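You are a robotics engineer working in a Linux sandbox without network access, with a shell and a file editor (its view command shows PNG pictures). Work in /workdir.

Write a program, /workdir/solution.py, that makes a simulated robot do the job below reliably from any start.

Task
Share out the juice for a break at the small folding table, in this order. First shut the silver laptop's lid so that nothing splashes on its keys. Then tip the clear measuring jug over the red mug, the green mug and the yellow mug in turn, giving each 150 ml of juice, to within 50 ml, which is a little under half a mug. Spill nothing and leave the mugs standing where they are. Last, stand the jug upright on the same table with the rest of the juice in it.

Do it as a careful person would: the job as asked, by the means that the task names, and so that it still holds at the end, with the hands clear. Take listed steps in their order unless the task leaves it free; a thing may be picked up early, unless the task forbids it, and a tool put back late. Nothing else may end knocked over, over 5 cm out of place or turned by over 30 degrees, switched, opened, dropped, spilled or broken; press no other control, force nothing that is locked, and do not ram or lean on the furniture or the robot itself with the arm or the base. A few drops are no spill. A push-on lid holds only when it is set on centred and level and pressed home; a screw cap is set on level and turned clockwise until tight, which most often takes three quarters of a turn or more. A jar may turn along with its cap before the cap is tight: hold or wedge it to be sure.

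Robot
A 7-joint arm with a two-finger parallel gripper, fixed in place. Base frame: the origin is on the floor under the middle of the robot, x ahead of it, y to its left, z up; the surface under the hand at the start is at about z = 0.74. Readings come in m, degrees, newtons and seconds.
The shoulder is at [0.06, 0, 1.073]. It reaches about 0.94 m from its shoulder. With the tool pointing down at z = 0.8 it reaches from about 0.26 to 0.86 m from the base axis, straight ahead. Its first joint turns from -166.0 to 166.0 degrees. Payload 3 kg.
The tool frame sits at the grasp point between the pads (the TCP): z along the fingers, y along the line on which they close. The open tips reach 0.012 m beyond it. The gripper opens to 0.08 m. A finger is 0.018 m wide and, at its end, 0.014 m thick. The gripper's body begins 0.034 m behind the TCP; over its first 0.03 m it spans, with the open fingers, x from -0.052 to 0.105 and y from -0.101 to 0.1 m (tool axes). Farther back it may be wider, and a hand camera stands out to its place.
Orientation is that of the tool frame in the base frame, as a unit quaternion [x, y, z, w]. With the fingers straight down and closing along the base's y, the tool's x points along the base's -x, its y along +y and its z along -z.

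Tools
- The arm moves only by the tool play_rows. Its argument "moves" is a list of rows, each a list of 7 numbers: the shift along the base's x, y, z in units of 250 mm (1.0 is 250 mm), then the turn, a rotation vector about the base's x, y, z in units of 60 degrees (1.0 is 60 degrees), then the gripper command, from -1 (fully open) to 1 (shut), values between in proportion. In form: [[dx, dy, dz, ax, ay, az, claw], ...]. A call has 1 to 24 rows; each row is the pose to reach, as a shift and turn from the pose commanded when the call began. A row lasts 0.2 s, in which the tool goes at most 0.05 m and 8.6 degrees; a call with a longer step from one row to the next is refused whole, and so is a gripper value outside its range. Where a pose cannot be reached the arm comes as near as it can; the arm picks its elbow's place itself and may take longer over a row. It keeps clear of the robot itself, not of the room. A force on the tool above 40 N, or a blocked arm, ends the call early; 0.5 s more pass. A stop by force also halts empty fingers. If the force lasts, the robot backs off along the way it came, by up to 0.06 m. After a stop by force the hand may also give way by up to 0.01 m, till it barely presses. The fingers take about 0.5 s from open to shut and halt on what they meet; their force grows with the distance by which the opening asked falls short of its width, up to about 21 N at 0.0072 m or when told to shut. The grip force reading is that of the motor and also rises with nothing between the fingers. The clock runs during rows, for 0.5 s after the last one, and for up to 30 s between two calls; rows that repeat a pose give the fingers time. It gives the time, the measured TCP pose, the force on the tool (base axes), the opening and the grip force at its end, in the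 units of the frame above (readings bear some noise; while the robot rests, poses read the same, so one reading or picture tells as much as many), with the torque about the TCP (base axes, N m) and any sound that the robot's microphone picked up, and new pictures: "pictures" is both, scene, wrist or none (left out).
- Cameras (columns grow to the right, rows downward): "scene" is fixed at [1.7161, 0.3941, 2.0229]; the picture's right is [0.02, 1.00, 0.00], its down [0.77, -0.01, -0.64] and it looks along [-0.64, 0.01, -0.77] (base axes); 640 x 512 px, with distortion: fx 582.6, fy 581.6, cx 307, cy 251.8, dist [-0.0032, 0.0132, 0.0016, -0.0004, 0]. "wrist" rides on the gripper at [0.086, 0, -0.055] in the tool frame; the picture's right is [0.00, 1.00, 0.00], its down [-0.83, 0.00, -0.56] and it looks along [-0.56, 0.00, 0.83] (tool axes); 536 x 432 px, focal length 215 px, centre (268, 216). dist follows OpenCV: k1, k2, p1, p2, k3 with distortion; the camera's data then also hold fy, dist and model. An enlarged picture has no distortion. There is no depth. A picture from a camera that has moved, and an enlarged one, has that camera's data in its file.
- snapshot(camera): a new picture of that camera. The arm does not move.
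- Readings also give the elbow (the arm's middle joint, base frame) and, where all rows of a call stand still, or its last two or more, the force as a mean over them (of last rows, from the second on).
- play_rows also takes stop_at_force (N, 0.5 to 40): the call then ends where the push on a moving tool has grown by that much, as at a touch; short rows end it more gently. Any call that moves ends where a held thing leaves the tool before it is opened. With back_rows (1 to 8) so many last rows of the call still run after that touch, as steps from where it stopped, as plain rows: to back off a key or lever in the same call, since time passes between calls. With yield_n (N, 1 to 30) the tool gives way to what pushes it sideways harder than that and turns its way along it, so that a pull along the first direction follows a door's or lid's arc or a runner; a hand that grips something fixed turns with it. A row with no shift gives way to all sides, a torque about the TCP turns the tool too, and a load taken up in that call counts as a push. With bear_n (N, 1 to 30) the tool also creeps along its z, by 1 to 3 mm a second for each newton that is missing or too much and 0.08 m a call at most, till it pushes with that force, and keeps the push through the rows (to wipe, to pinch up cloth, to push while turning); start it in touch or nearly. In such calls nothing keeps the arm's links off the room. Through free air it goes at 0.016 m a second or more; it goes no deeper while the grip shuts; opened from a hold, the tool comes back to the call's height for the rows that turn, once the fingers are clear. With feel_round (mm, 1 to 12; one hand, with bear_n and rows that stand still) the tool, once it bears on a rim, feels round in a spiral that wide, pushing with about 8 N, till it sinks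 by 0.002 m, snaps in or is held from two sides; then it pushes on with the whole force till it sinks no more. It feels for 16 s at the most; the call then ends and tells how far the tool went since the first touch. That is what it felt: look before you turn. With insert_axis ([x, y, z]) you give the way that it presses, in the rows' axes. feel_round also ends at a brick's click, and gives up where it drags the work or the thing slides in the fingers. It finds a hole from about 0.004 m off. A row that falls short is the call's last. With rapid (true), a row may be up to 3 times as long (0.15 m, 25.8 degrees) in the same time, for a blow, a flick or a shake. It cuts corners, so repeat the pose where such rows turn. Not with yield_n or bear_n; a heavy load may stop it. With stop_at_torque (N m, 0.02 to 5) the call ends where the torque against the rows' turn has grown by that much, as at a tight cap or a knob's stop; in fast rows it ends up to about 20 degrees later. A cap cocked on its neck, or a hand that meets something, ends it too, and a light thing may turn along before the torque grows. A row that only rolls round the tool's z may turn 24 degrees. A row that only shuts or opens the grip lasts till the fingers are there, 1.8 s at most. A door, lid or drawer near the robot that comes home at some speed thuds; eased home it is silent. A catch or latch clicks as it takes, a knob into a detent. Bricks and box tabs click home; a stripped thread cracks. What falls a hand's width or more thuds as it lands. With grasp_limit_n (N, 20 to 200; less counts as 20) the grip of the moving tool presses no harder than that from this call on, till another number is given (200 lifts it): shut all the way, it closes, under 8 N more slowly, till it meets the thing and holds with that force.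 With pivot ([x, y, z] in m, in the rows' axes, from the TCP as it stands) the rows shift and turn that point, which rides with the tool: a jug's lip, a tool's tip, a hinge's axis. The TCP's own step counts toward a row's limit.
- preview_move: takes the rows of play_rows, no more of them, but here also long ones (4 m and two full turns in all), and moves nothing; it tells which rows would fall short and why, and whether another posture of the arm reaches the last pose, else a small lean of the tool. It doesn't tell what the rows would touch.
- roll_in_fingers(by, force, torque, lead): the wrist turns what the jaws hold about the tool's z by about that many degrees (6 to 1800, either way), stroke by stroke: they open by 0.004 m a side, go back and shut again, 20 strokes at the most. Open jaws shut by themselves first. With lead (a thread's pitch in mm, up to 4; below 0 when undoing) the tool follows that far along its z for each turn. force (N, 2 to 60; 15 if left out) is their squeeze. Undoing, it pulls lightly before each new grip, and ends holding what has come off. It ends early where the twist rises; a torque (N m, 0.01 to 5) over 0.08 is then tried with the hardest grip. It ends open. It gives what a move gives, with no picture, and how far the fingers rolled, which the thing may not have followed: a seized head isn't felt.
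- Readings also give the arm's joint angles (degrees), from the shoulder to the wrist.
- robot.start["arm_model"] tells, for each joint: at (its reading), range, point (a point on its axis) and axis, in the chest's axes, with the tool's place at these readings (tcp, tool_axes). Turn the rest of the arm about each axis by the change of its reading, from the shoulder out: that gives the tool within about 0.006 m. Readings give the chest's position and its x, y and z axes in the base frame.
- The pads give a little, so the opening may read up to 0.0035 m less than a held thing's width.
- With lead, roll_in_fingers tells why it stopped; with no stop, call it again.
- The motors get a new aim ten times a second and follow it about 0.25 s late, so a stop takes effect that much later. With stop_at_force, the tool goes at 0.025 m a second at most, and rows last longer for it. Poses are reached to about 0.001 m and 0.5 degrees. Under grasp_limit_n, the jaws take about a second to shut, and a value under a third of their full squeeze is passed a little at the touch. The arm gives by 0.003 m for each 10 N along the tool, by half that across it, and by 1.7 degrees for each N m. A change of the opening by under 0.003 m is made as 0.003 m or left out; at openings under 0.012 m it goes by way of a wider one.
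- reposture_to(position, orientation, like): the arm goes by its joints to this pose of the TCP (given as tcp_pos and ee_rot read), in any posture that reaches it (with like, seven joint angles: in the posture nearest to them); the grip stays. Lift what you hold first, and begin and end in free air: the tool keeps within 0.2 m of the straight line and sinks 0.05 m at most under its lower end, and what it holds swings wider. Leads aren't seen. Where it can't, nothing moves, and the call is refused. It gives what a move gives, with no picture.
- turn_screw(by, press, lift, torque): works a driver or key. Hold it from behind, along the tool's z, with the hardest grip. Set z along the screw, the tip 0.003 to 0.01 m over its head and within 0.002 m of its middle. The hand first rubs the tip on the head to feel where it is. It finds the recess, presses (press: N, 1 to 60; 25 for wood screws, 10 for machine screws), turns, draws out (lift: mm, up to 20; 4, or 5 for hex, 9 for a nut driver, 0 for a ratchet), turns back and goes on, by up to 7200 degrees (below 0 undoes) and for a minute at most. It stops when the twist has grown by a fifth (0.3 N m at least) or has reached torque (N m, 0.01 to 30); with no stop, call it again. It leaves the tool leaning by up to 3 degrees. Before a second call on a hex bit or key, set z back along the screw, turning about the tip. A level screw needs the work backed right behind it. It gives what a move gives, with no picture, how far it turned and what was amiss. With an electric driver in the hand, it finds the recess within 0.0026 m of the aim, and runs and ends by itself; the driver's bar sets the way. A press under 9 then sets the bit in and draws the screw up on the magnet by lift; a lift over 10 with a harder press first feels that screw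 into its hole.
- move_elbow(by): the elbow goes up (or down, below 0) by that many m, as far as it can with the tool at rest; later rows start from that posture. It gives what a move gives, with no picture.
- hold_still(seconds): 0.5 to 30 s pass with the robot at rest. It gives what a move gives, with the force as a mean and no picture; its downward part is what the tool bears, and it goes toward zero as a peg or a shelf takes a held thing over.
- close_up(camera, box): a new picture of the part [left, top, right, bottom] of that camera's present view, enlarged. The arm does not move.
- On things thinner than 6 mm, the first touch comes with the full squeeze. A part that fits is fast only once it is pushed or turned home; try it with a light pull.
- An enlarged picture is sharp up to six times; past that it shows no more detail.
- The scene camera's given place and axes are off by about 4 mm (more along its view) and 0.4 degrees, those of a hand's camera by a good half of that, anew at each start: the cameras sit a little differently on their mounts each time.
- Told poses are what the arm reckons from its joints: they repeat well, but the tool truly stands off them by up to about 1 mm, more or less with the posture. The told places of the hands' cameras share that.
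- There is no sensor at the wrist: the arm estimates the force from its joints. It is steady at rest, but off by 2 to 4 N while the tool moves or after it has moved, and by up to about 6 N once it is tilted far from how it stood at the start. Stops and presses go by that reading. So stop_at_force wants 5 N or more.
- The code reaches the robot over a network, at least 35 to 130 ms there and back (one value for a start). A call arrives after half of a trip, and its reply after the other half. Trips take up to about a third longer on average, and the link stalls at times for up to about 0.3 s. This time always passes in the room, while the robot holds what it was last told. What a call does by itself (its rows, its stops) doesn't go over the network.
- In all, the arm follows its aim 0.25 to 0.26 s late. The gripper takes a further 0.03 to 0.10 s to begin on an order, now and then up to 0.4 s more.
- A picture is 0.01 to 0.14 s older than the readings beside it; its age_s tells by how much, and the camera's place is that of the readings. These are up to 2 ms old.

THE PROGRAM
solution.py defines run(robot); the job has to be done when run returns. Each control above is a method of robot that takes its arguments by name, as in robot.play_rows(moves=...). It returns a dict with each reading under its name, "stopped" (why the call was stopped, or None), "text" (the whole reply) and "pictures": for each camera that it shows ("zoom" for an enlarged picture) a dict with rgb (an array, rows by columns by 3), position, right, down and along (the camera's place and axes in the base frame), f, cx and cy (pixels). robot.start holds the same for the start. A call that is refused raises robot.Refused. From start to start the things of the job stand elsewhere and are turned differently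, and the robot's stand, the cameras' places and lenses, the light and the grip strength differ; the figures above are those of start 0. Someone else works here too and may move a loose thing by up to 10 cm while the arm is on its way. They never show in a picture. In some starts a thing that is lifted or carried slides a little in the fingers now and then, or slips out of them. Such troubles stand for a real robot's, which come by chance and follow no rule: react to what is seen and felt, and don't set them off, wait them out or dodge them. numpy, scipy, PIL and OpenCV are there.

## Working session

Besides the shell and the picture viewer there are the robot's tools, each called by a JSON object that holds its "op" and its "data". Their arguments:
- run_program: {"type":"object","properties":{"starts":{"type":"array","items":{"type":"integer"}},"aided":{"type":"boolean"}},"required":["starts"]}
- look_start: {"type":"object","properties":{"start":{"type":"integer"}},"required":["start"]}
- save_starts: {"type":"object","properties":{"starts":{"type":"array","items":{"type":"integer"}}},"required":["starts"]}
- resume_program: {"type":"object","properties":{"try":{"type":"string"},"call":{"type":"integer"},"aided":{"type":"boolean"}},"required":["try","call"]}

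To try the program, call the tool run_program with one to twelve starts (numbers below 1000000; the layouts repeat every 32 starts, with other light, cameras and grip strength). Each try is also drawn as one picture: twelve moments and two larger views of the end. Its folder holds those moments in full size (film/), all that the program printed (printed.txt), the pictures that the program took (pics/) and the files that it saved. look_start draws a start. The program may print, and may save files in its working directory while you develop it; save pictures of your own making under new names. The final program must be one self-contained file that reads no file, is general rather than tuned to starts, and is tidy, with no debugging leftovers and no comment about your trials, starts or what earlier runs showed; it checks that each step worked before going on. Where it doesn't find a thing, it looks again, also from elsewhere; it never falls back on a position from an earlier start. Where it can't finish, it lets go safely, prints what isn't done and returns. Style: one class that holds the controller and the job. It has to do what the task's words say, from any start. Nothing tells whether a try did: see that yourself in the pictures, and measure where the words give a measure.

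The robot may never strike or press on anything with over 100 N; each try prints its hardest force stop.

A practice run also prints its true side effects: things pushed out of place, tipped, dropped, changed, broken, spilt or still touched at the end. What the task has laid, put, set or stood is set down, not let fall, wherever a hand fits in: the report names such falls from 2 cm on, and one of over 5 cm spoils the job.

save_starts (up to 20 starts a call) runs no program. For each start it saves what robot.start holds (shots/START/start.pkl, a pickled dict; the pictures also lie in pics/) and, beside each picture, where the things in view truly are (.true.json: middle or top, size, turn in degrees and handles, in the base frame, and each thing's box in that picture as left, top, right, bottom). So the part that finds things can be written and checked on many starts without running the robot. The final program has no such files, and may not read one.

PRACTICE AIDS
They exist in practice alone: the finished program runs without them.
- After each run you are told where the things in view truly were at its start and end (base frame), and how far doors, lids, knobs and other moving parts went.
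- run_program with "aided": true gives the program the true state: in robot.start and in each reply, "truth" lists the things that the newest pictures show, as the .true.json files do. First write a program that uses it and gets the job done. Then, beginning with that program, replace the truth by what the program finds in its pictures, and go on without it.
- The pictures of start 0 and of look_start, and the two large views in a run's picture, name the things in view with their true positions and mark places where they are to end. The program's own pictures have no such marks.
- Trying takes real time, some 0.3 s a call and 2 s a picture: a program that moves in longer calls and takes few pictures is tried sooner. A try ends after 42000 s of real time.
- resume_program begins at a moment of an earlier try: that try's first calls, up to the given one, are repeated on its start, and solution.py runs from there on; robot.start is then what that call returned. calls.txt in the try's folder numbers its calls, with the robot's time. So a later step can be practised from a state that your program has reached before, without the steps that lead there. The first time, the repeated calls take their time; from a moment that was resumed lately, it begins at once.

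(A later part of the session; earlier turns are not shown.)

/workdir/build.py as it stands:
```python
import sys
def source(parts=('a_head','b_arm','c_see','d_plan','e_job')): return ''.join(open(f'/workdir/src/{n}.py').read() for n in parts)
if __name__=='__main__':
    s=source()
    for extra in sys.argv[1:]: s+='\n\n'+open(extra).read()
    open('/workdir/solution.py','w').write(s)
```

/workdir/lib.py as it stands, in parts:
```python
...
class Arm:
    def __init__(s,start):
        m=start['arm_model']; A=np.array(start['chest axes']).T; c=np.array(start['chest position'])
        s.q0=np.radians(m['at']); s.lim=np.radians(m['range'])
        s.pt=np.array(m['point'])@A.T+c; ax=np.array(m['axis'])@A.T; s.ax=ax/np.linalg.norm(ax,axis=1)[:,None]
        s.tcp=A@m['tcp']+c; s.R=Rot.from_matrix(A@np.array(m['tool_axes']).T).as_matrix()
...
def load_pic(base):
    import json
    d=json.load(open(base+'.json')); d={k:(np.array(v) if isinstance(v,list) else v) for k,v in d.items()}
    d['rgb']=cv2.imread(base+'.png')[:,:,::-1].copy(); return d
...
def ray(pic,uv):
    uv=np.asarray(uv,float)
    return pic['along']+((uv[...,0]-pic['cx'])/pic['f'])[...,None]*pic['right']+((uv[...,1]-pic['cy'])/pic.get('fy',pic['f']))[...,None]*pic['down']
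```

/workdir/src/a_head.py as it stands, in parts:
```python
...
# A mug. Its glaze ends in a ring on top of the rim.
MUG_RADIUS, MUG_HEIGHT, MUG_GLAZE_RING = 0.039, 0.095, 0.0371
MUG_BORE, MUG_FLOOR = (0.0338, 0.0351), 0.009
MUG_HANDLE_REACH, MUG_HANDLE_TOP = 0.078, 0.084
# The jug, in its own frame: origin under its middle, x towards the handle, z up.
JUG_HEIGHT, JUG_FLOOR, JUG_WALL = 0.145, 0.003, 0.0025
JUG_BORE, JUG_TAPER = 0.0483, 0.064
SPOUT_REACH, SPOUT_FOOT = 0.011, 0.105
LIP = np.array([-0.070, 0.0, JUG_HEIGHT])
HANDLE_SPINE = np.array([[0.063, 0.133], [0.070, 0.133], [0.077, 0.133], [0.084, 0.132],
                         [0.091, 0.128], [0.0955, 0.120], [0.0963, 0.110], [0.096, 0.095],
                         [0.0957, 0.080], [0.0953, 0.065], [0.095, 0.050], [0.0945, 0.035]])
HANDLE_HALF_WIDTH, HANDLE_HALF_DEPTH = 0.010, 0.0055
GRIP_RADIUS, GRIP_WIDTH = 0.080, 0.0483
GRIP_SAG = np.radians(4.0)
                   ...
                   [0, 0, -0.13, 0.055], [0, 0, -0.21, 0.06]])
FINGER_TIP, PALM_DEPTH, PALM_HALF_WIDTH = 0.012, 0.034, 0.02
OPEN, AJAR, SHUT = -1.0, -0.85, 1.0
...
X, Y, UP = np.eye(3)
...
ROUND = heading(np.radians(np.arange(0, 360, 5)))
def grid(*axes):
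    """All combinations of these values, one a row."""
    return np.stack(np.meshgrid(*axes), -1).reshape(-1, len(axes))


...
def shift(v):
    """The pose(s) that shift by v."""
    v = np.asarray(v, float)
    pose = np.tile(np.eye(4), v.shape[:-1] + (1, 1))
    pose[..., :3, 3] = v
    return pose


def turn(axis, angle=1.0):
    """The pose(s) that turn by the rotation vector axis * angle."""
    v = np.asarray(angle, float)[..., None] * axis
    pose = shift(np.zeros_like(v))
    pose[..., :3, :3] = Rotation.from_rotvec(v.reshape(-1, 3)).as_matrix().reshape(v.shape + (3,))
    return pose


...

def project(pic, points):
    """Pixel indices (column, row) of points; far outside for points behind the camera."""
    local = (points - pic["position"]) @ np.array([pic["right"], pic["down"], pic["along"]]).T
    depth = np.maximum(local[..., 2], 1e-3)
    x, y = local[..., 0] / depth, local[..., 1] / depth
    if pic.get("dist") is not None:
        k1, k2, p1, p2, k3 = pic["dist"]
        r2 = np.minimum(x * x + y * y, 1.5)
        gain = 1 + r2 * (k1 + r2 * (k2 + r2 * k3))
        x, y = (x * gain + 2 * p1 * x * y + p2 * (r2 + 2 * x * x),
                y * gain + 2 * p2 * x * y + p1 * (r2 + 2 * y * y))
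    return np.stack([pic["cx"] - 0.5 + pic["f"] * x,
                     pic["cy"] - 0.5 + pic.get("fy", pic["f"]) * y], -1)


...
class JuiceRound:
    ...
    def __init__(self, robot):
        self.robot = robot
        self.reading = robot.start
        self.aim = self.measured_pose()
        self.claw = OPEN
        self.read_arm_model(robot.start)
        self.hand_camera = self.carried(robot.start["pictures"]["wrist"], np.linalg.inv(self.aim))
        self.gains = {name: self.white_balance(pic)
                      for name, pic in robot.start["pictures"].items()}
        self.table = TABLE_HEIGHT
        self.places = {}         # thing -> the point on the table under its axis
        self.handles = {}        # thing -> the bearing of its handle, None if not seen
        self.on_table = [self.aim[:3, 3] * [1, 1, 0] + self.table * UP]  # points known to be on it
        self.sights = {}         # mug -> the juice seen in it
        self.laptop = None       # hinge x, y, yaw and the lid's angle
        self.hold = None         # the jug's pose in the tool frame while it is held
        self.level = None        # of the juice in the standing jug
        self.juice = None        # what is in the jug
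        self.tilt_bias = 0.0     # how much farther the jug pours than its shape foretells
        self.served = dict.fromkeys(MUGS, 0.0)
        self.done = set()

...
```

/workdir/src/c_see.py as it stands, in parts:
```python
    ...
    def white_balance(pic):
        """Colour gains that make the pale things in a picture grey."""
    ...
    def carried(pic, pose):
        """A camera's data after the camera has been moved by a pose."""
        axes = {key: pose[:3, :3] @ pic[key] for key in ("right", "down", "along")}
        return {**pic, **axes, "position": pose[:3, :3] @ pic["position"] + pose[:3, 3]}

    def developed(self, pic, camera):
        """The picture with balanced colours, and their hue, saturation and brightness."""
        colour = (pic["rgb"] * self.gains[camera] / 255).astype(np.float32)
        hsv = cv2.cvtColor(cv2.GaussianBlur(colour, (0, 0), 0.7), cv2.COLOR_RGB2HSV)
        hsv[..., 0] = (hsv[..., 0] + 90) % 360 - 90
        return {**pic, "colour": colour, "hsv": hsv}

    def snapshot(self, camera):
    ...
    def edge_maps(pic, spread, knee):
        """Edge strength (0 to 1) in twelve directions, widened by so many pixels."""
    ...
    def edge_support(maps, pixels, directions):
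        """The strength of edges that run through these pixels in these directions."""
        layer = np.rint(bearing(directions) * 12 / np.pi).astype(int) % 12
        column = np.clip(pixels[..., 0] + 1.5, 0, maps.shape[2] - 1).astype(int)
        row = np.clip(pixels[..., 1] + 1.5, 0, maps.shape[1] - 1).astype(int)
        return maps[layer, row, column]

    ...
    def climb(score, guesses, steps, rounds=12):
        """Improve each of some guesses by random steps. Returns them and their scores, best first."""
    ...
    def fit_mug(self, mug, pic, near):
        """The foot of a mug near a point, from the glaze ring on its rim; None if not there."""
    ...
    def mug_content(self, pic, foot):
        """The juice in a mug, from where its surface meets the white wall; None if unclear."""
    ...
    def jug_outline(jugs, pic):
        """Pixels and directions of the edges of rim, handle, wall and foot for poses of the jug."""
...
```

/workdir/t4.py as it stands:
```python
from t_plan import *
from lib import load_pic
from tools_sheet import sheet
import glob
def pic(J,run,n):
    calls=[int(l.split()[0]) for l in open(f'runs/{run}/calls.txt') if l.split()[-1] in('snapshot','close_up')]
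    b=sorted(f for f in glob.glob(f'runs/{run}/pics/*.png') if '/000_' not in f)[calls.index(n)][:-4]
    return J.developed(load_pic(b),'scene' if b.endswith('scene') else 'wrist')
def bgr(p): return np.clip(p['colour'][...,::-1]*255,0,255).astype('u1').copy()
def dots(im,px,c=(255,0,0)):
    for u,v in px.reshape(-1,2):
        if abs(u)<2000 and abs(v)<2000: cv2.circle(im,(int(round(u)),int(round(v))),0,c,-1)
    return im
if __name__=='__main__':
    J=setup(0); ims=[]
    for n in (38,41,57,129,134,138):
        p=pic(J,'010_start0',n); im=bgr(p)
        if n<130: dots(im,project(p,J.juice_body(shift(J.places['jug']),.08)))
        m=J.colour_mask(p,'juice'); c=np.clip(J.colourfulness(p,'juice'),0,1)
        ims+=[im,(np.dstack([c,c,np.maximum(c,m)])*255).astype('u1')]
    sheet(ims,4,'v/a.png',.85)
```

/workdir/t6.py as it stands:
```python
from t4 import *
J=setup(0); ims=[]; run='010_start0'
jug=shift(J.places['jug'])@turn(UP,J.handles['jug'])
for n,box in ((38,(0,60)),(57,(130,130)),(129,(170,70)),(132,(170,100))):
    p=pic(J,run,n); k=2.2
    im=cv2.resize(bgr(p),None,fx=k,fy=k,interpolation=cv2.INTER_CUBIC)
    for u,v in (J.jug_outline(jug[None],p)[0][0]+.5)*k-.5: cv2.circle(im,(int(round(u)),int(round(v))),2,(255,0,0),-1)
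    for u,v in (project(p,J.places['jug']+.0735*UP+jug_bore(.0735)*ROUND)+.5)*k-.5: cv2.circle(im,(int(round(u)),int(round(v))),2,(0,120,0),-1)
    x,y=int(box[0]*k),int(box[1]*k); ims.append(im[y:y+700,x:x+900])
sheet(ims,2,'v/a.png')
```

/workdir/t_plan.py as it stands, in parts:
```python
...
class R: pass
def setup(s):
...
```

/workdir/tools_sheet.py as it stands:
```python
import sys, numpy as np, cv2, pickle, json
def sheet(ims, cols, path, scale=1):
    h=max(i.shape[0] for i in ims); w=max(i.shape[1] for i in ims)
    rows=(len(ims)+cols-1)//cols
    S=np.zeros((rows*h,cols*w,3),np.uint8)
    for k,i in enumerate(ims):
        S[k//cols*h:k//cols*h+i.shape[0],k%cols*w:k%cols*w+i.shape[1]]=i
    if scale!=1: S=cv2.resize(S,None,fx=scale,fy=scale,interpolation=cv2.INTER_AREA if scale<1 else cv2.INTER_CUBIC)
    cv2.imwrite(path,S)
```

View /workdir/v/a.png

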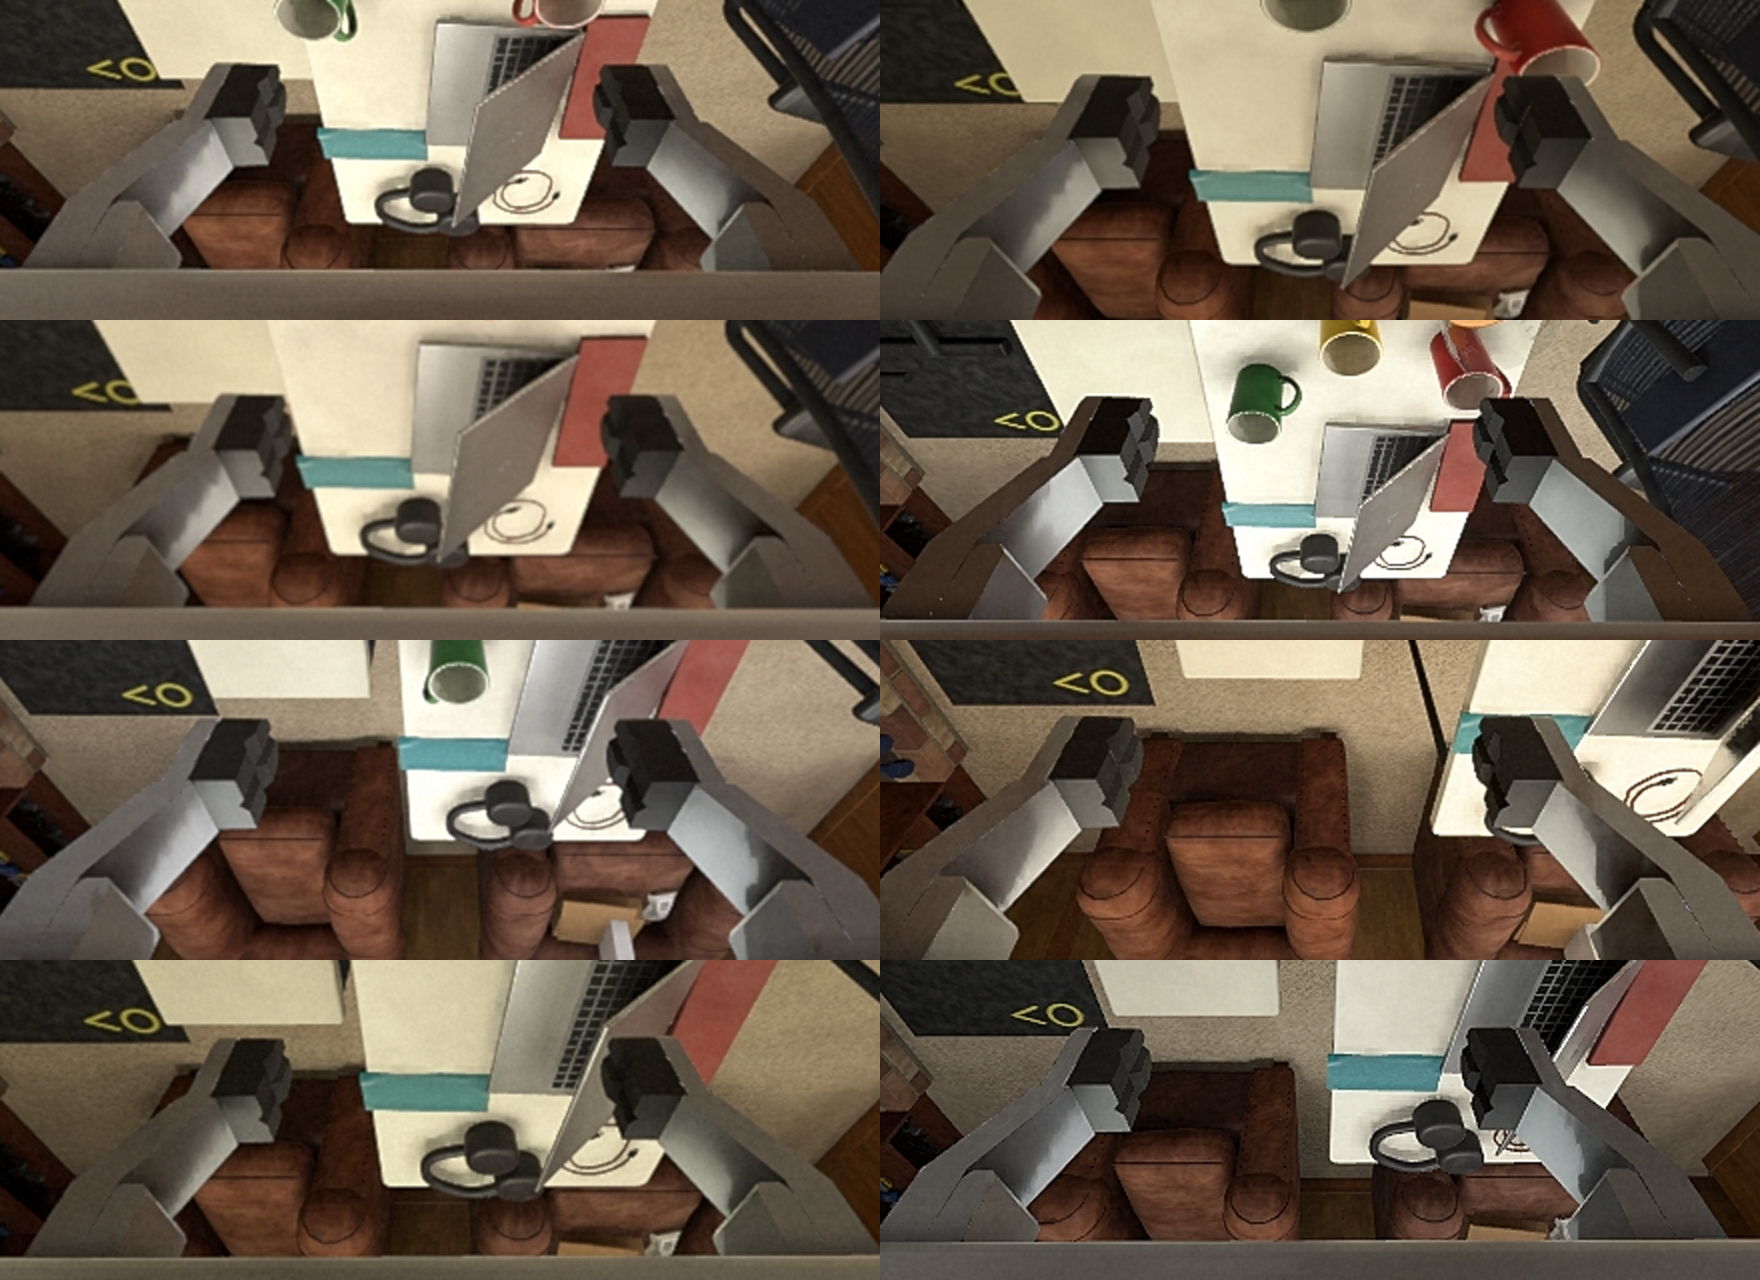

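```bash
cd /workdir; cat > t7.py <<'EOF'
from t4 import *
run='010_start0'; J=setup(0)
fs=[f for f in sorted(glob.glob(f'runs/{run}/pics/*_wrist.png')) if int(f.split('/')[-1][:3])<135]
ims=np.array([cv2.imread(f) for f in fs]).astype('f4'); print(len(ims))
med=np.median(ims,0); k=6
x0,y0=330,260
im=cv2.resize((255*(med/255)**.6).astype('u1')[y0:385,x0:500],None,fx=k,fy=k,interpolation=cv2.INTER_CUBIC)
for u in range(x0,500,10):
    cv2.line(im,(int((u-x0+.5)*k),0),(int((u-x0+.5)*k),12),(0,0,255)); cv2.putText(im,str(u),(int((u-x0)*k)-10,24),0,.4,(0,0,255))
for v in range(y0,385,10):
    cv2.line(im,(0,int((v-y0+.5)*k)),(12,int((v-y0+.5)*k)),(0,0,255)); cv2.putText(im,str(v),(14,int((v-y0+.5)*k)+4),0,.4,(0,0,255))
cv2.imwrite('v/a.png',im)
EOF
python t7.py
```

```text
22
```

View /workdir/v/a.png

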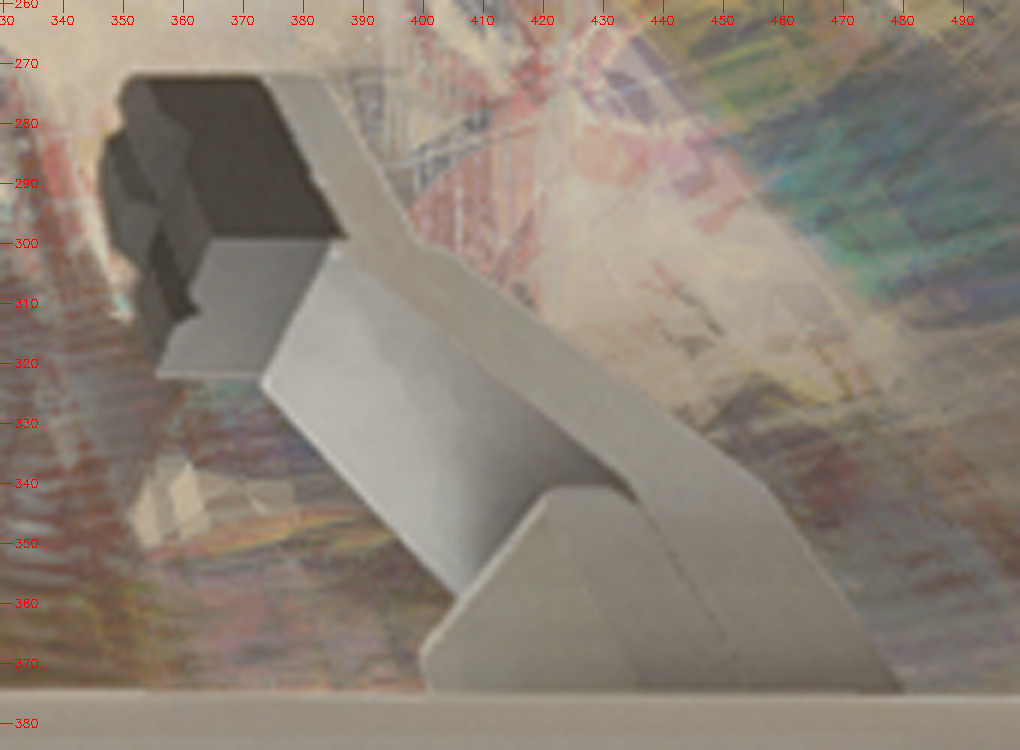

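```bash
cd /workdir; cat > t7.py <<'EOF'
from t4 import *
from lib import ray
J=setup(0); H=J.hand_camera
seg=[((353,271.7,1),(383.5,271.7,1)),((383.5,271.7,1),(400,300,1)),((404,301.5,1),(457,340.5,1)),((372.7,272.5,1),(387,299.3,1)),((365,299.3,1),(387,299.3,1)),((356,322.3,-1),(373,322.3,-1)),((373,323,-1),(405.5,359,-1)),((385,301,1),(373.3,322.5,-1))]
seg=np.array(seg)
def template(off):
    r=ray(H,seg[...,:2]+.5); c=H['position']+off
    return c+r*((.009*seg[...,2]-c[0])/r[...,0])[...,None]
def fit(J,S):
    p=J.developed(J.hand_camera,'wrist'); S=np.r_[S,S*[1,-1,1]]
    t=np.linspace(.1,.9,8)[:,None]; x=grid(*[np.arange(-.009,.0091,.0015)]*3)
    for spread,step,keep in((2,.0006,20),(0,.0002,5)):
        maps=J.edge_maps(p,spread,.02)
        def score(x):
            px=project(p,S-x[:,None,None]); d=px[:,:,1:]-px[:,:,:1]
            return J.edge_support(maps,px[:,:,:1]+t*d,d).mean((1,2))
        x,sc=J.climb(score,x[np.argsort(-score(x))[:keep]],[step]*3)
    return x[0],sc[0]
Js=[setup(s) for s in range(32)]
off=np.array([.003,0,-.003])
for it in range(3):
    S=template(off); R=[fit(J,S) for J in Js]; X=np.array([r[0] for r in R]); print('mean',X.mean(0)*1e3,'sd',X.std(0)*1e3,'self',X[0]*1e3,off*1e3)
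    off=X[0]-X.mean(0)*[1,0,1]
print((S*1e3).round(1).tolist())
C=np.array([H['right'],H['down'],H['along']])
print([((C@r[0]*1e3).round(1).tolist(),round(float(r[1]),2)) for r in R])
EOF
python t7.py
```

```text
mean [1.44381532 0.07957973 1.02459503] sd [2.3581059  1.82927062 2.80693943] self [ 4.7175359  -1.09342751 -4.34324616] [ 3.  0. -3.]
mean [ 0.02219352  0.08365488 -0.31256988] sd [2.30417481 1.81140291 2.68278676] self [ 3.17915429 -1.02567273 -5.57235489] [ 3.27372058 -1.09342751 -5.36784118]
mean [ 0.00701662  0.08646498 -0.26297735] sd [2.30093791 1.79936321 2.70578388] self [ 3.12519135 -1.03238596 -5.57747544] [ 3.15696077 -1.02567273 -5.25978501]
[[[9.0, 39.6, 9.2], [9.0, 54.0, 9.2]], [[9.0, 54.0, 9.2], [9.0, 54.2, -5.9]], [[9.0, 55.4, -6.6], [9.0, 66.1, -22.0]], [[9.0, 48.7, 8.7], [9.0, 48.9, -5.5]], [[9.0, 39.7, -5.5], [9.0, 48.9, -5.5]], [[-9.0, 40.3, -5.3], [-9.0, 48.2, -5.3]], [[-9.0, 48.0, -5.6], [-9.0, 55.1, -20.6]], [[9.0, 47.7, -6.3], [-9.0, 48.3, -5.4]]]
[([-1.0, 0.6, -6.4], 0.71), ([-1.9, 1.5, 3.6], 0.69), ([-2.9, -0.9, -5.0], 0.69), ([-0.6, -1.1, -3.1], 0.77), ([-0.9, -0.1, 2.0], 0.67), ([2.0, -0.6, 1.5], 0.73), ([-1.8, -2.0, -4.6], 0.62), ([1.7, 0.7, -4.5], 0.64), ([1.6, -0.1, -3.2], 0.69), ([-0.7, 1.0, 2.9], 0.71), ([-2.5, -0.2, 0.6], 0.57), ([1.8, 0.1, 1.3], 0.69), ([0.3, 0.2, 1.3], 0.73), ([0.1, -1.2, 0.4], 0.63), ([1.5, -1.4, -2.1], 0.73), ([-3.3, -0.9, 6.7], 0.64), ([-0.5, 2.0, -4.4], 0.67), ([1.3, -2.5, 0.7], 0.65), ([-5.1, 3.3, 0.3], 0.67), ([0.3, -0.5, -0.9], 0.69), ([1.4, -0.7, -1.1], 0.69), ([-0.1, 2.6, 8.0], 0.64), ([1.4, 1.1, 1.5], 0.74), ([1.4, 3.3, -4.6], 0.62), ([3.2, -0.9, 0.3], 0.64), ([1.9, -1.2, -1.6], 0.66), ([0.5, -1.6, 0.2], 0.63), ([1.4, 2.2, -0.1], 0.69), ([0.3, 0.8, 3.7], 0.69), ([1.4, 1.8, -0.9], 0.65), ([-0.5, 0.4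, 0.8], 0.72), ([1.2, -0.9, -0.4], 0.68)]
```

```bash
cd /workdir; python - <<'EOF'
p='src/a_head.py'; s=open(p).read()
s=s.replace('''FINGER_TIP, PALM_DEPTH''','''# The straight edges of an open finger that the hand camera sees, as pairs of ends.
FINGER_EDGES = np.array([[[9, 39.6, 9.2], [9, 54.0, 9.2]], [[9, 54.0, 9.2], [9, 54.2, -5.9]],
                         [[9, 55.4, -6.6], [9, 66.1, -22.0]], [[9, 48.7, 8.7], [9, 48.9, -5.5]],
                         [[9, 39.7, -5.5], [9, 48.9, -5.5]], [[-9, 40.3, -5.3], [-9, 48.2, -5.3]],
                         [[-9, 48.0, -5.6], [-9, 55.1, -20.6]], [[9, 47.7, -6.3], [-9, 48.3, -5.4]]]) / 1000
FINGER_TIP, PALM_DEPTH''')
s=s.replace('''        self.hand_camera = self.carried(robot.start["pictures"]["wrist"], np.linalg.inv(self.aim))
        self.gains = {name: self.white_balance(pic)
                      for name, pic in robot.start["pictures"].items()}
''','''        self.gains = {name: self.white_balance(pic)
                      for name, pic in robot.start["pictures"].items()}
        self.mount_error = np.zeros(3)
        told = self.carried(robot.start["pictures"]["wrist"], np.linalg.inv(self.aim))
        self.mount_error = self.fit_mount(self.developed(told, "wrist"))
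        self.hand_camera = self.developed(told, "wrist")
''')
s=s.replace('''def project(pic, points):''','''def camera_axes(pic):
    return np.array([pic["right"], pic["down"], pic["along"]])


def project(pic, points):''').replace('''@ np.array([pic["right"], pic["down"], pic["along"]]).T''','''@ camera_axes(pic).T''')
open(p,'w').write(s)
p='src/c_see.py'; s=open(p).read()
s=s.replace('''        """The picture with balanced colours, and their hue, saturation and brightness."""''','''        """The picture with its true viewpoint, balanced colours and their HSV form."""''')
s=s.replace('''        return {**pic, "colour": colour, "hsv": hsv}
''','''        position = pic["position"] + (camera == "wrist") * self.mount_error @ camera_axes(pic)
        return {**pic, "position": position, "colour": colour, "hsv": hsv}

    def fit_mount(self, pic):
        """How far the hand camera sits off its told place, in its axes, from the open fingers."""
        edges = np.r_[FINGER_EDGES, FINGER_EDGES * [1, -1, 1]]
        along = np.linspace(0.1, 0.9, 8)[:, None]
        errors = grid(*[np.arange(-0.0075, 0.008, 0.0015)] * 2, np.arange(-0.012, 0.0125, 0.0015))
        for spread, step, keep in ((2, 0.0006, 20), (0, 0.0002, 5)):
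            def score(x, maps=self.edge_maps(pic, spread, 0.02)):
                start, end = np.split(project(pic, edges - (x @ camera_axes(pic))[:, None, None]), 2, 2)
                return self.edge_support(maps, start + along * (end - start), end - start).mean((1, 2))

            errors, support = self.climb(score, errors[np.argsort(-score(errors))[:keep]], [step] * 3)
        return errors[0] * (support[0] > 0.45)
''')
open(p,'w').write(s)
EOF
python t6.py; python t5.py; cp v/a.png v/b.png; python t6.py; cat > t8.py <<'EOF'
from t4 import *
J=setup(0); print(J.mount_error)
for n,m in((7,'red'),(10,'green'),(13,'yellow'),(137,'red'),(148,'green'),(159,'yellow'),(145,'red'),(156,'green'),(167,'yellow')):
    p=pic(J,'010_start0',n); f=J.fit_mug(m,p,J.places[m]); print(m,((f-J.places[m])*1e3).round(1), J.mug_content(p,f))
EOF
python t8.py
```

```text
(38,) [ 4.8 -1.1  0. ] (np.float64(0.0718), 556)  0.1
(41,) [ 1.2 -1.   0. ] (np.float64(0.0756), 589)  0.1
(57,) None None  0.1
(38, 41) [ 1.5 -2.   0. ] (np.float64(0.0768), 600) [ 0.9 -2.7  0. ] 0.4 lead 0.147 4.4
(64, 67) [ 1.6 -1.8  0. ] (np.float64(0.0766), 599) [ 0.7 -2.3  0. ] 0.4 lead 0.179 4.0
(110, 113) [ 1.2 -2.2  0. ] (np.float64(0.0775), 606) [ 1.  -2.3  0. ] 0.1 lead 0.199 4.0
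(121, 124) [ 1.7 -2.2  0. ] (np.float64(0.0756), 589) [ 1.3 -1.3  0. ] -1.1 lead 0.181 4.2
(127,) [ 1.  -1.9  0. ] (np.float64(0.078), 611)  0.0
(129,) [ 0.5 -2.2  0. ] (np.float64(0.0786), 616)  0.0
132 rot [-2.9  -0.64 -2.17] shift [ 0.   5.2 -4.8] 0.385 None 3.1
134 rot [-0.61 -3.84 -1.82] shift [ 0.   1.6 -2. ] 0.443 None 3.0
138 rot [-1.66 -4.4  -1.13] shift [-0.   4.5 -4.1] 0.431 (np.float64(0.0815), 642) 2.9
149 rot [-2.4  -4.42 -1.55] shift [ 0.   4.6 -4.3] 0.417 None 3.0
160 rot [-0.58 -2.99 -0.37] shift [ 0.   3.5 -2.5] 0.411 None 3.2
[-0.0010313   0.0003527  -0.00637557]
red [-0.2 -2.4  7.3] 0.0
green [-0.5 -0.6  7.5] 0.0
yellow [-2.3 -2.4  6.7] 0.0
red [1.5 0.8 8.2] 0.0
green [-0.6  0.3 10.1] 0.0
yellow [-1.3  1.1  8.7] 0.0
red [ 0.4 -3.  10.1] 0.0
green [ 0.2  2.2 10. ] 0.0
yellow [-0.9  1.4  9.1] 0.0
```

View /workdir/v/a.png

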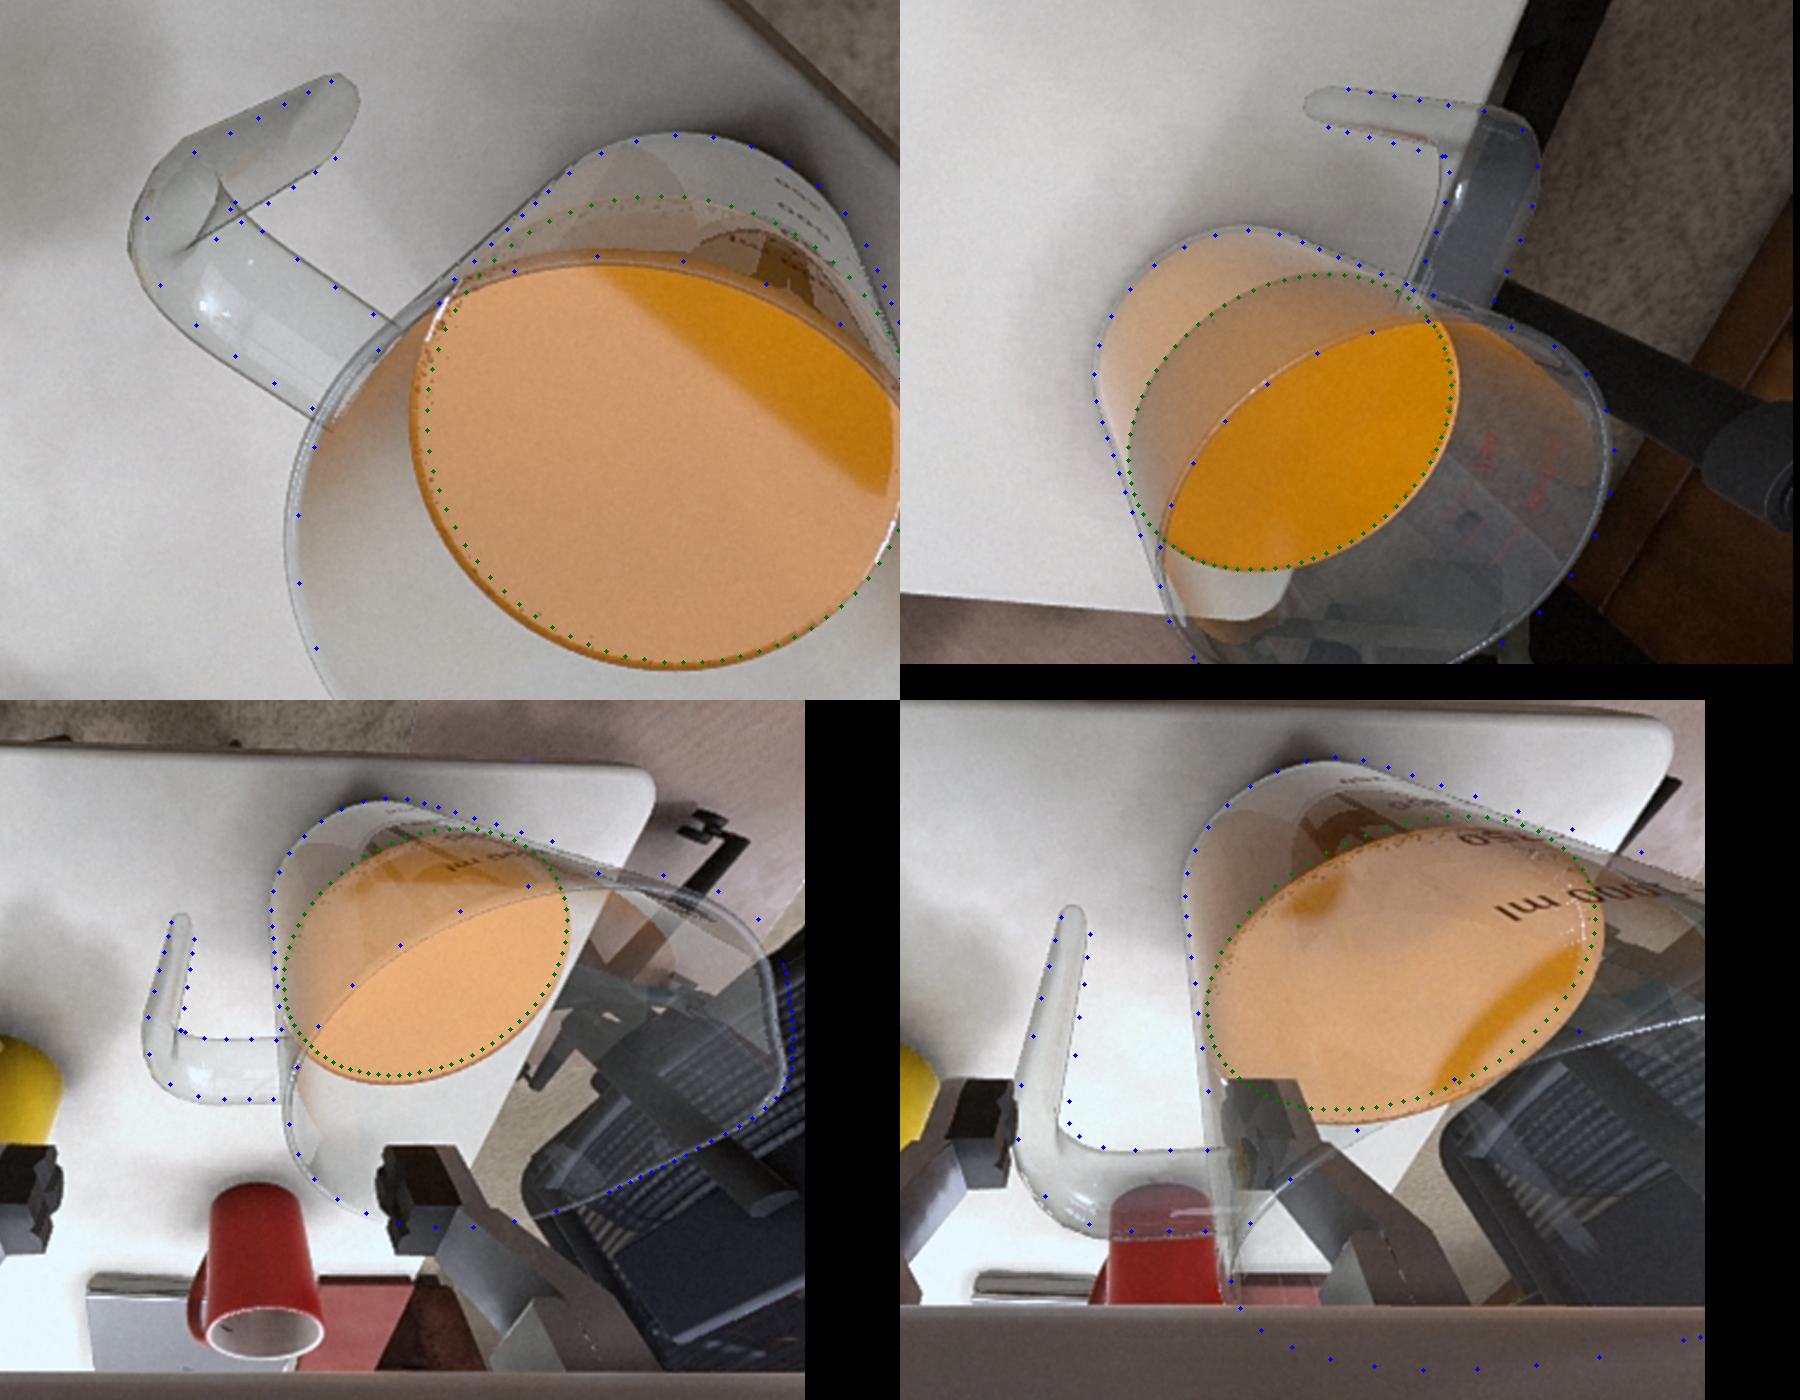

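```bash
cd /workdir; cat > t9.py <<'EOF'
import t_plan
from t4 import *
G=t_plan.__dict__
J=setup(0); run='010_start0'
ns=(38,41,45,49,53,57,75,83,121,124,127,129,132)
P=[pic(J,run,n) for n in ns]
M=[[J.edge_maps(p,s,.004).astype('f2') for p in P] for s in(2,0)]
sp0=HANDLE_SPINE.copy()
names='x y yaw bore taper spout hx hz hw hd hslope rx ry rz cx cy cz'.split()
def setp(v):
    G['JUG_BORE']=.0483+v[3]; G['JUG_TAPER']=.064+v[4]/.145; G['SPOUT_REACH']=.011+v[5]
    G['HANDLE_SPINE']=sp0+np.c_[v[6]*np.clip((sp0[:,0]-.063)/.03,0,1)+v[10]*np.clip((.11-sp0[:,1])/.075,0,1),v[7]*np.ones(12)]
    G['HANDLE_HALF_WIDTH']=.01+v[8]; G['HANDLE_HALF_DEPTH']=.0055+v[9]
    jug=shift(J.places['jug']+[v[0],v[1],0])@turn(UP,J.handles['jug']+v[2]*10); Q=[]
    for p in P:
        C=camera_axes(p); R=turn(4*v[11:14]@C)[:3,:3]
        Q.append({**p,'position':p['position']+v[14:17]@C,**{k:R@p[k] for k in('right','down','along')}})
    return jug,Q
def sc(v,m):
    jug,Q=setp(v); return np.mean([float(J.edge_support(e,*J.jug_outline(jug[None],q)).astype('f4').mean()) for q,e in zip(Q,m)])-2e-3*((v[14:]/.001)**2).sum()-1e-3*((v[11:14]/.001)**2).sum()
rng=np.random.default_rng(0); v=np.zeros(17); v[:2]=.001,-.002
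for m,st in zip(M,(.0004,.00015)):
    for it in range(14):
        T=v+rng.normal(size=(100,17))*st; S=np.array([sc(t,m) for t in T]); v=T[np.argsort(-S)[:20]].mean(0)
    print(sc(v,m),dict(zip(names,(v*1e3).round(2).tolist())),flush=True)
jug,Q=setp(v); ims=[]
for n,box in ((38,(0,60)),(57,(130,130)),(129,(170,70)),(132,(170,100))):
    p=Q[ns.index(n)]; k=2.2
    im=cv2.resize(bgr(p),None,fx=k,fy=k,interpolation=cv2.INTER_CUBIC)
    for u,w in (J.jug_outline(jug[None],p)[0][0]+.5)*k-.5: cv2.circle(im,(int(round(u)),int(round(w))),2,(255,0,0),-1)
    for u,w in (project(p,jug[:3,3]+.077*UP+G['jug_bore'](.077)*ROUND)+.5)*k-.5: cv2.circle(im,(int(round(u)),int(round(w))),2,(0,120,0),-1)
    x,y=int(box[0]*k),int(box[1]*k); ims.append(im[y:y+700,x:x+900])
sheet(ims,2,'v/a.png')
EOF
time python t9.py
```

```text
0.6638539193499957 {'x': 1.39, 'y': -1.55, 'yaw': -0.17, 'bore': -0.8, 'taper': -0.17, 'spout': 0.82, 'hx': -0.26, 'hz': 0.54, 'hw': 1.73, 'hd': 0.06, 'hslope': -0.33, 'rx': -0.44, 'ry': -0.11, 'rz': -0.09, 'cx': 0.09, 'cy': 0.06, 'cz': -0.15}
0.5311682686882029 {'x': 1.35, 'y': -1.36, 'yaw': 0.01, 'bore': -0.62, 'taper': 0.22, 'spout': 1.16, 'hx': -0.2, 'hz': 0.38, 'hw': 1.78, 'hd': 0.24, 'hslope': -0.58, 'rx': -0.42, 'ry': 0.15, 'rz': -0.22, 'cx': 0.15, 'cy': 0.17, 'cz': -0.11}
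real	0m48.991s
user	0m47.686s
sys	0m0.445s
```

View /workdir/v/a.png

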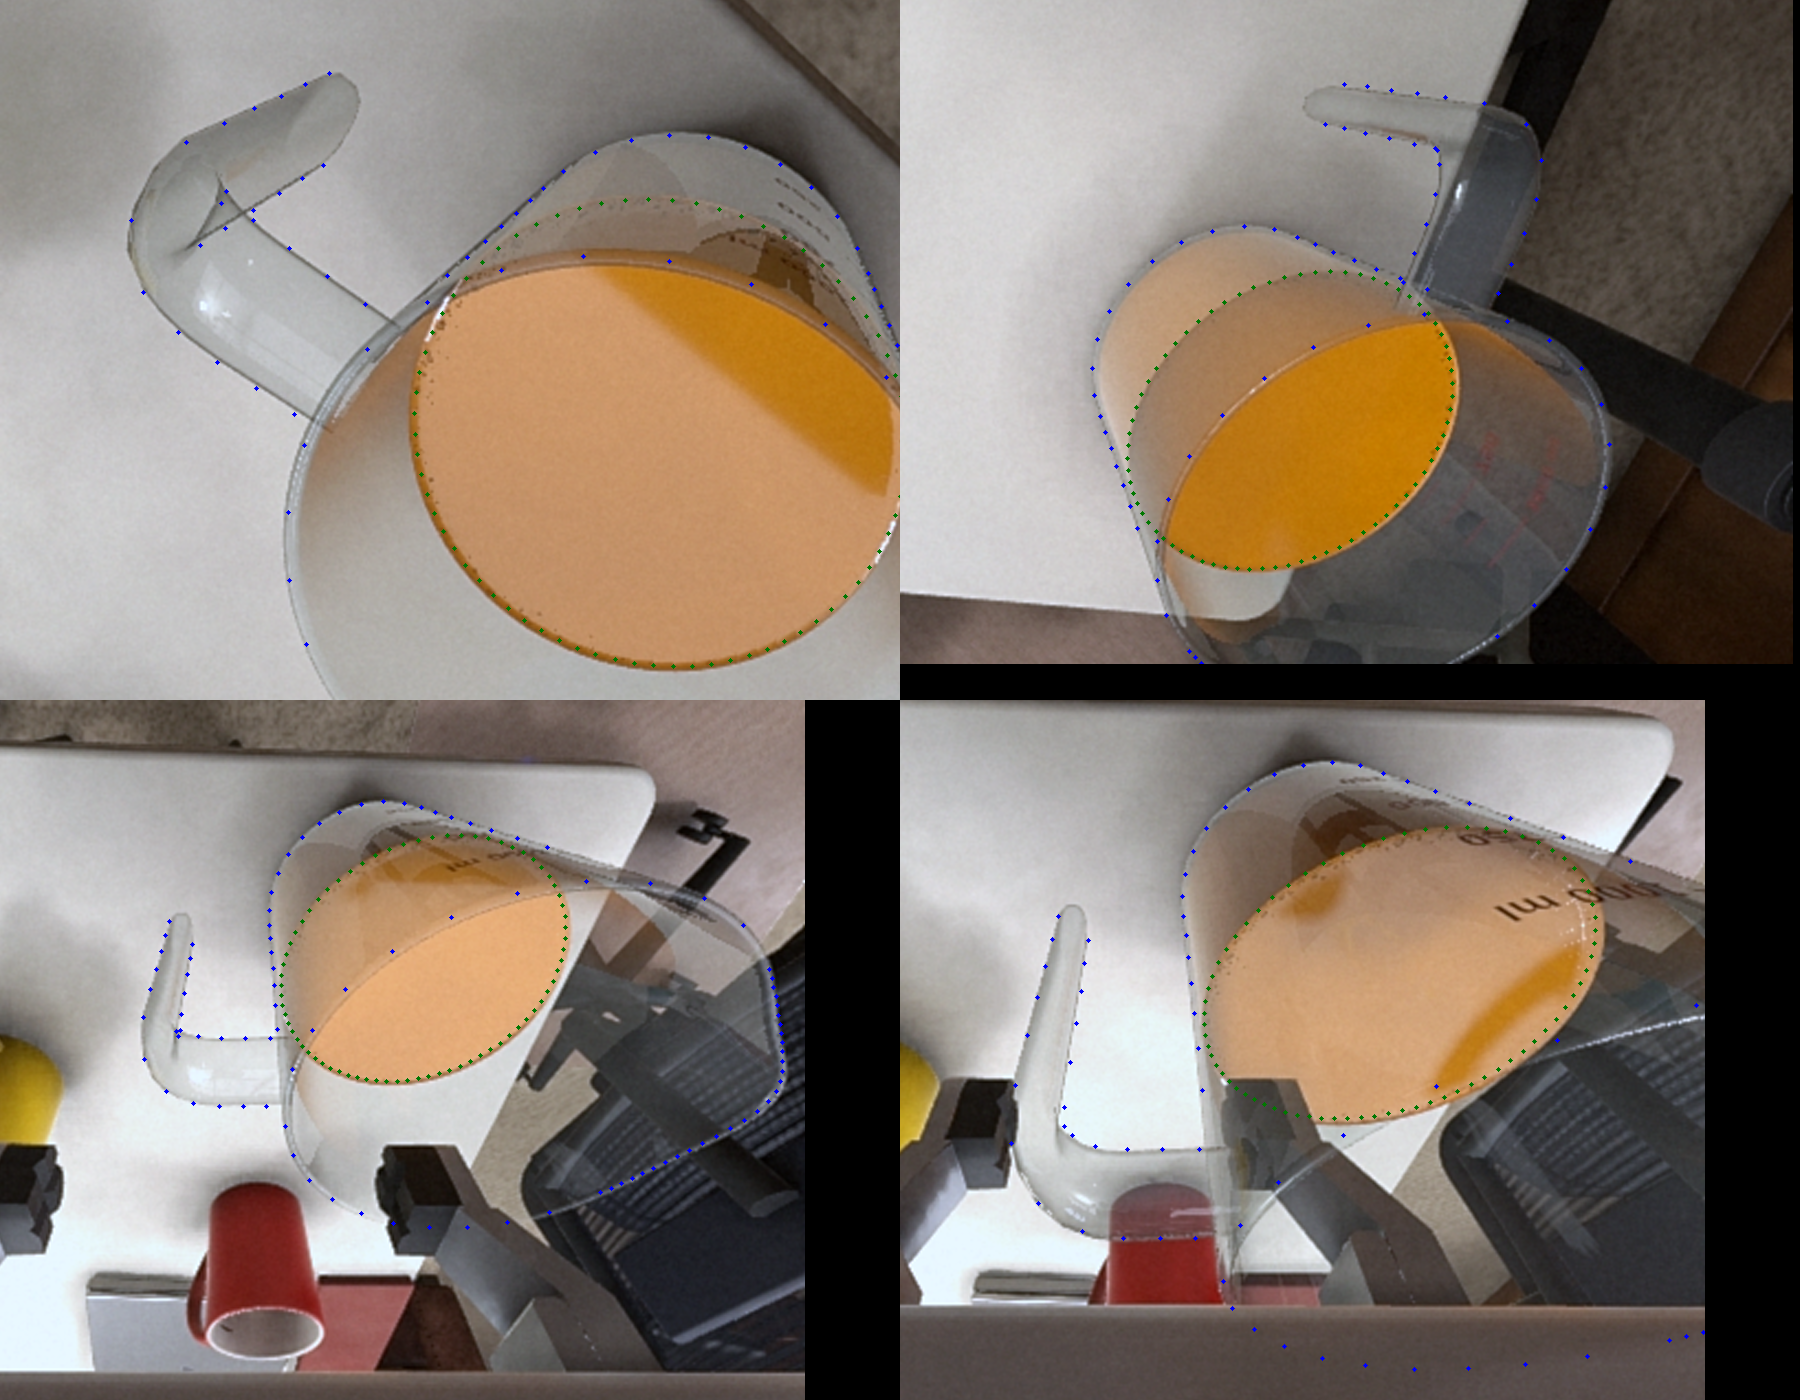

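```bash
cd /workdir; python - <<'EOF'
p='src/a_head.py'; s=open(p).read()
s=s.replace('0.145, 0.003, 0.0025','0.145, 0.003, 0.0018').replace('JUG_BORE, JUG_TAPER = 0.0483, 0.064','JUG_BORE, JUG_TAPER = 0.0483, 0.0665').replace('SPOUT_FOOT = 0.011,','SPOUT_FOOT = 0.012,')
a=s.index('HANDLE_SPINE = '); b=s.index('GRIP_RADIUS')
s=s[:a]+'''HANDLE_SPINE = np.array([[63, 133.4], [70, 133.4], [77, 133.4], [84, 132.4], [90.8, 128.4],
                         [95.3, 120.4], [96.1, 110], [95.7, 95], [95.3, 80], [94.8, 65],
                         [94.3, 50], [93.7, 35]]) / 1000
HANDLE_HALF_WIDTH, HANDLE_HALF_DEPTH = 0.0118, 0.0057
'''+s[b:]
s=s.replace('0.039, 0.095, 0.0371','0.039, 0.095, 0.0384').replace('(0.0338, 0.0351), 0.009','(0.035, 0.036), 0.008')
open(p,'w').write(s)
for p in('t_plan.py','dev.py'):
    s=open(p).read().replace('.0165','.015'); open(p,'w').write(s)
EOF
python t5.py; cat > t8.py <<'EOF'
from t4 import *
J=setup(0); print(J.mount_error); ims=[]
for run,n,m in(('010_start0',7,'red'),('010_start0',10,'green'),('010_start0',13,'yellow'),('010_start0',156,'green'),('010_start0',167,'yellow'),('008_start0',None,'yellow')):
    p=pic(J,run,n) if n else J.developed(load_pic('runs/008_start0/pics/081_zoom'),'wrist'); f=J.fit_mug(m,p,J.places[m]); print(m,f is not None and ((f-J.places[m])*1e3).round(1), f is not None and J.mug_content(p,f))
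    if f is None: f=J.places[m]
    k=2; im=cv2.resize(bgr(p),None,fx=k,fy=k,interpolation=cv2.INTER_CUBIC)
    for r,z,c in((.039,.095,(255,0,0)),(.036,.093,(0,0,255)),(.035,.008,(0,200,0))):
        for u,w in (project(p,f+z*UP+r*ROUND[::2])+.5)*k-.5: cv2.circle(im,(int(round(u)),int(round(w))),1,c,-1)
    u,w=(project(p,f+.07*UP)*k).astype(int); ims.append(im[max(0,w-300):w+300,max(0,u-300):u+300])
sheet(ims,3,'v/a.png')
EOF
python t8.py
```

```text
(38,) [ 1.  -0.6  0. ] (np.float64(0.077), 605)  0.1
(41,) [1.  0.8 0. ] (np.float64(0.0748), 585)  0.0
(57,) [0.4 0.4 0. ] (np.float64(0.0758), 594)  0.0
(38, 41) [ 1.4 -0.4  0. ] (np.float64(0.0764), 599) [ 0.8 -1.2  0. ] 0.5 lead 0.169 4.5
(64, 67) [ 1.5 -0.3  0. ] (np.float64(0.0763), 598) [ 1.  -0.8  0. ] 0.2 lead 0.199 4.3
(110, 113) [ 1.3 -0.6  0. ] (np.float64(0.0771), 605) [ 1.1 -0.8  0. ] 0.0 lead 0.202 4.1
(121, 124) [ 1.7 -0.6  0. ] (np.float64(0.0752), 588) [ 1.  -0.5  0. ] 0.0 lead 0.219 4.1
(127,) [ 1.2 -0.1  0. ] (np.float64(0.0774), 608)  0.1
(129,) [ 0.8 -0.4  0. ] (np.float64(0.0781), 614)  0.0
132 rot [-4.25 -0.15 -1.63] shift [-0.   7.2 -5.5] 0.426 None 2.7
134 rot [-1.34 -2.7  -0.63] shift [ 0.   2.7 -3.3] 0.458 None 3.0
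138 rot [-0.98 -2.98 -0.78] shift [-0.   2.8 -2.7] 0.462 None 3.1
149 rot [-2.99 -3.8  -1.55] shift [ 0.   5.2 -5.5] 0.432 None 3.1
160 rot [-0.68 -3.11 -0.61] shift [ 0.   2.3 -2.5] 0.45 None 3.1
[-0.0010313   0.0003527  -0.00637557]
red [ 0.9 -1.3  0.2] 0.0
green [0.9 0.2 0.4] 0.0
yellow [-0.7 -1.2 -0.3] 0.0
green [1.1 0.9 0.2] 0.0
yellow [-0.5 -0.1 -0.7] 0.0
yellow [-0.9 -0.4 -0.1] 256.5308223818474
```

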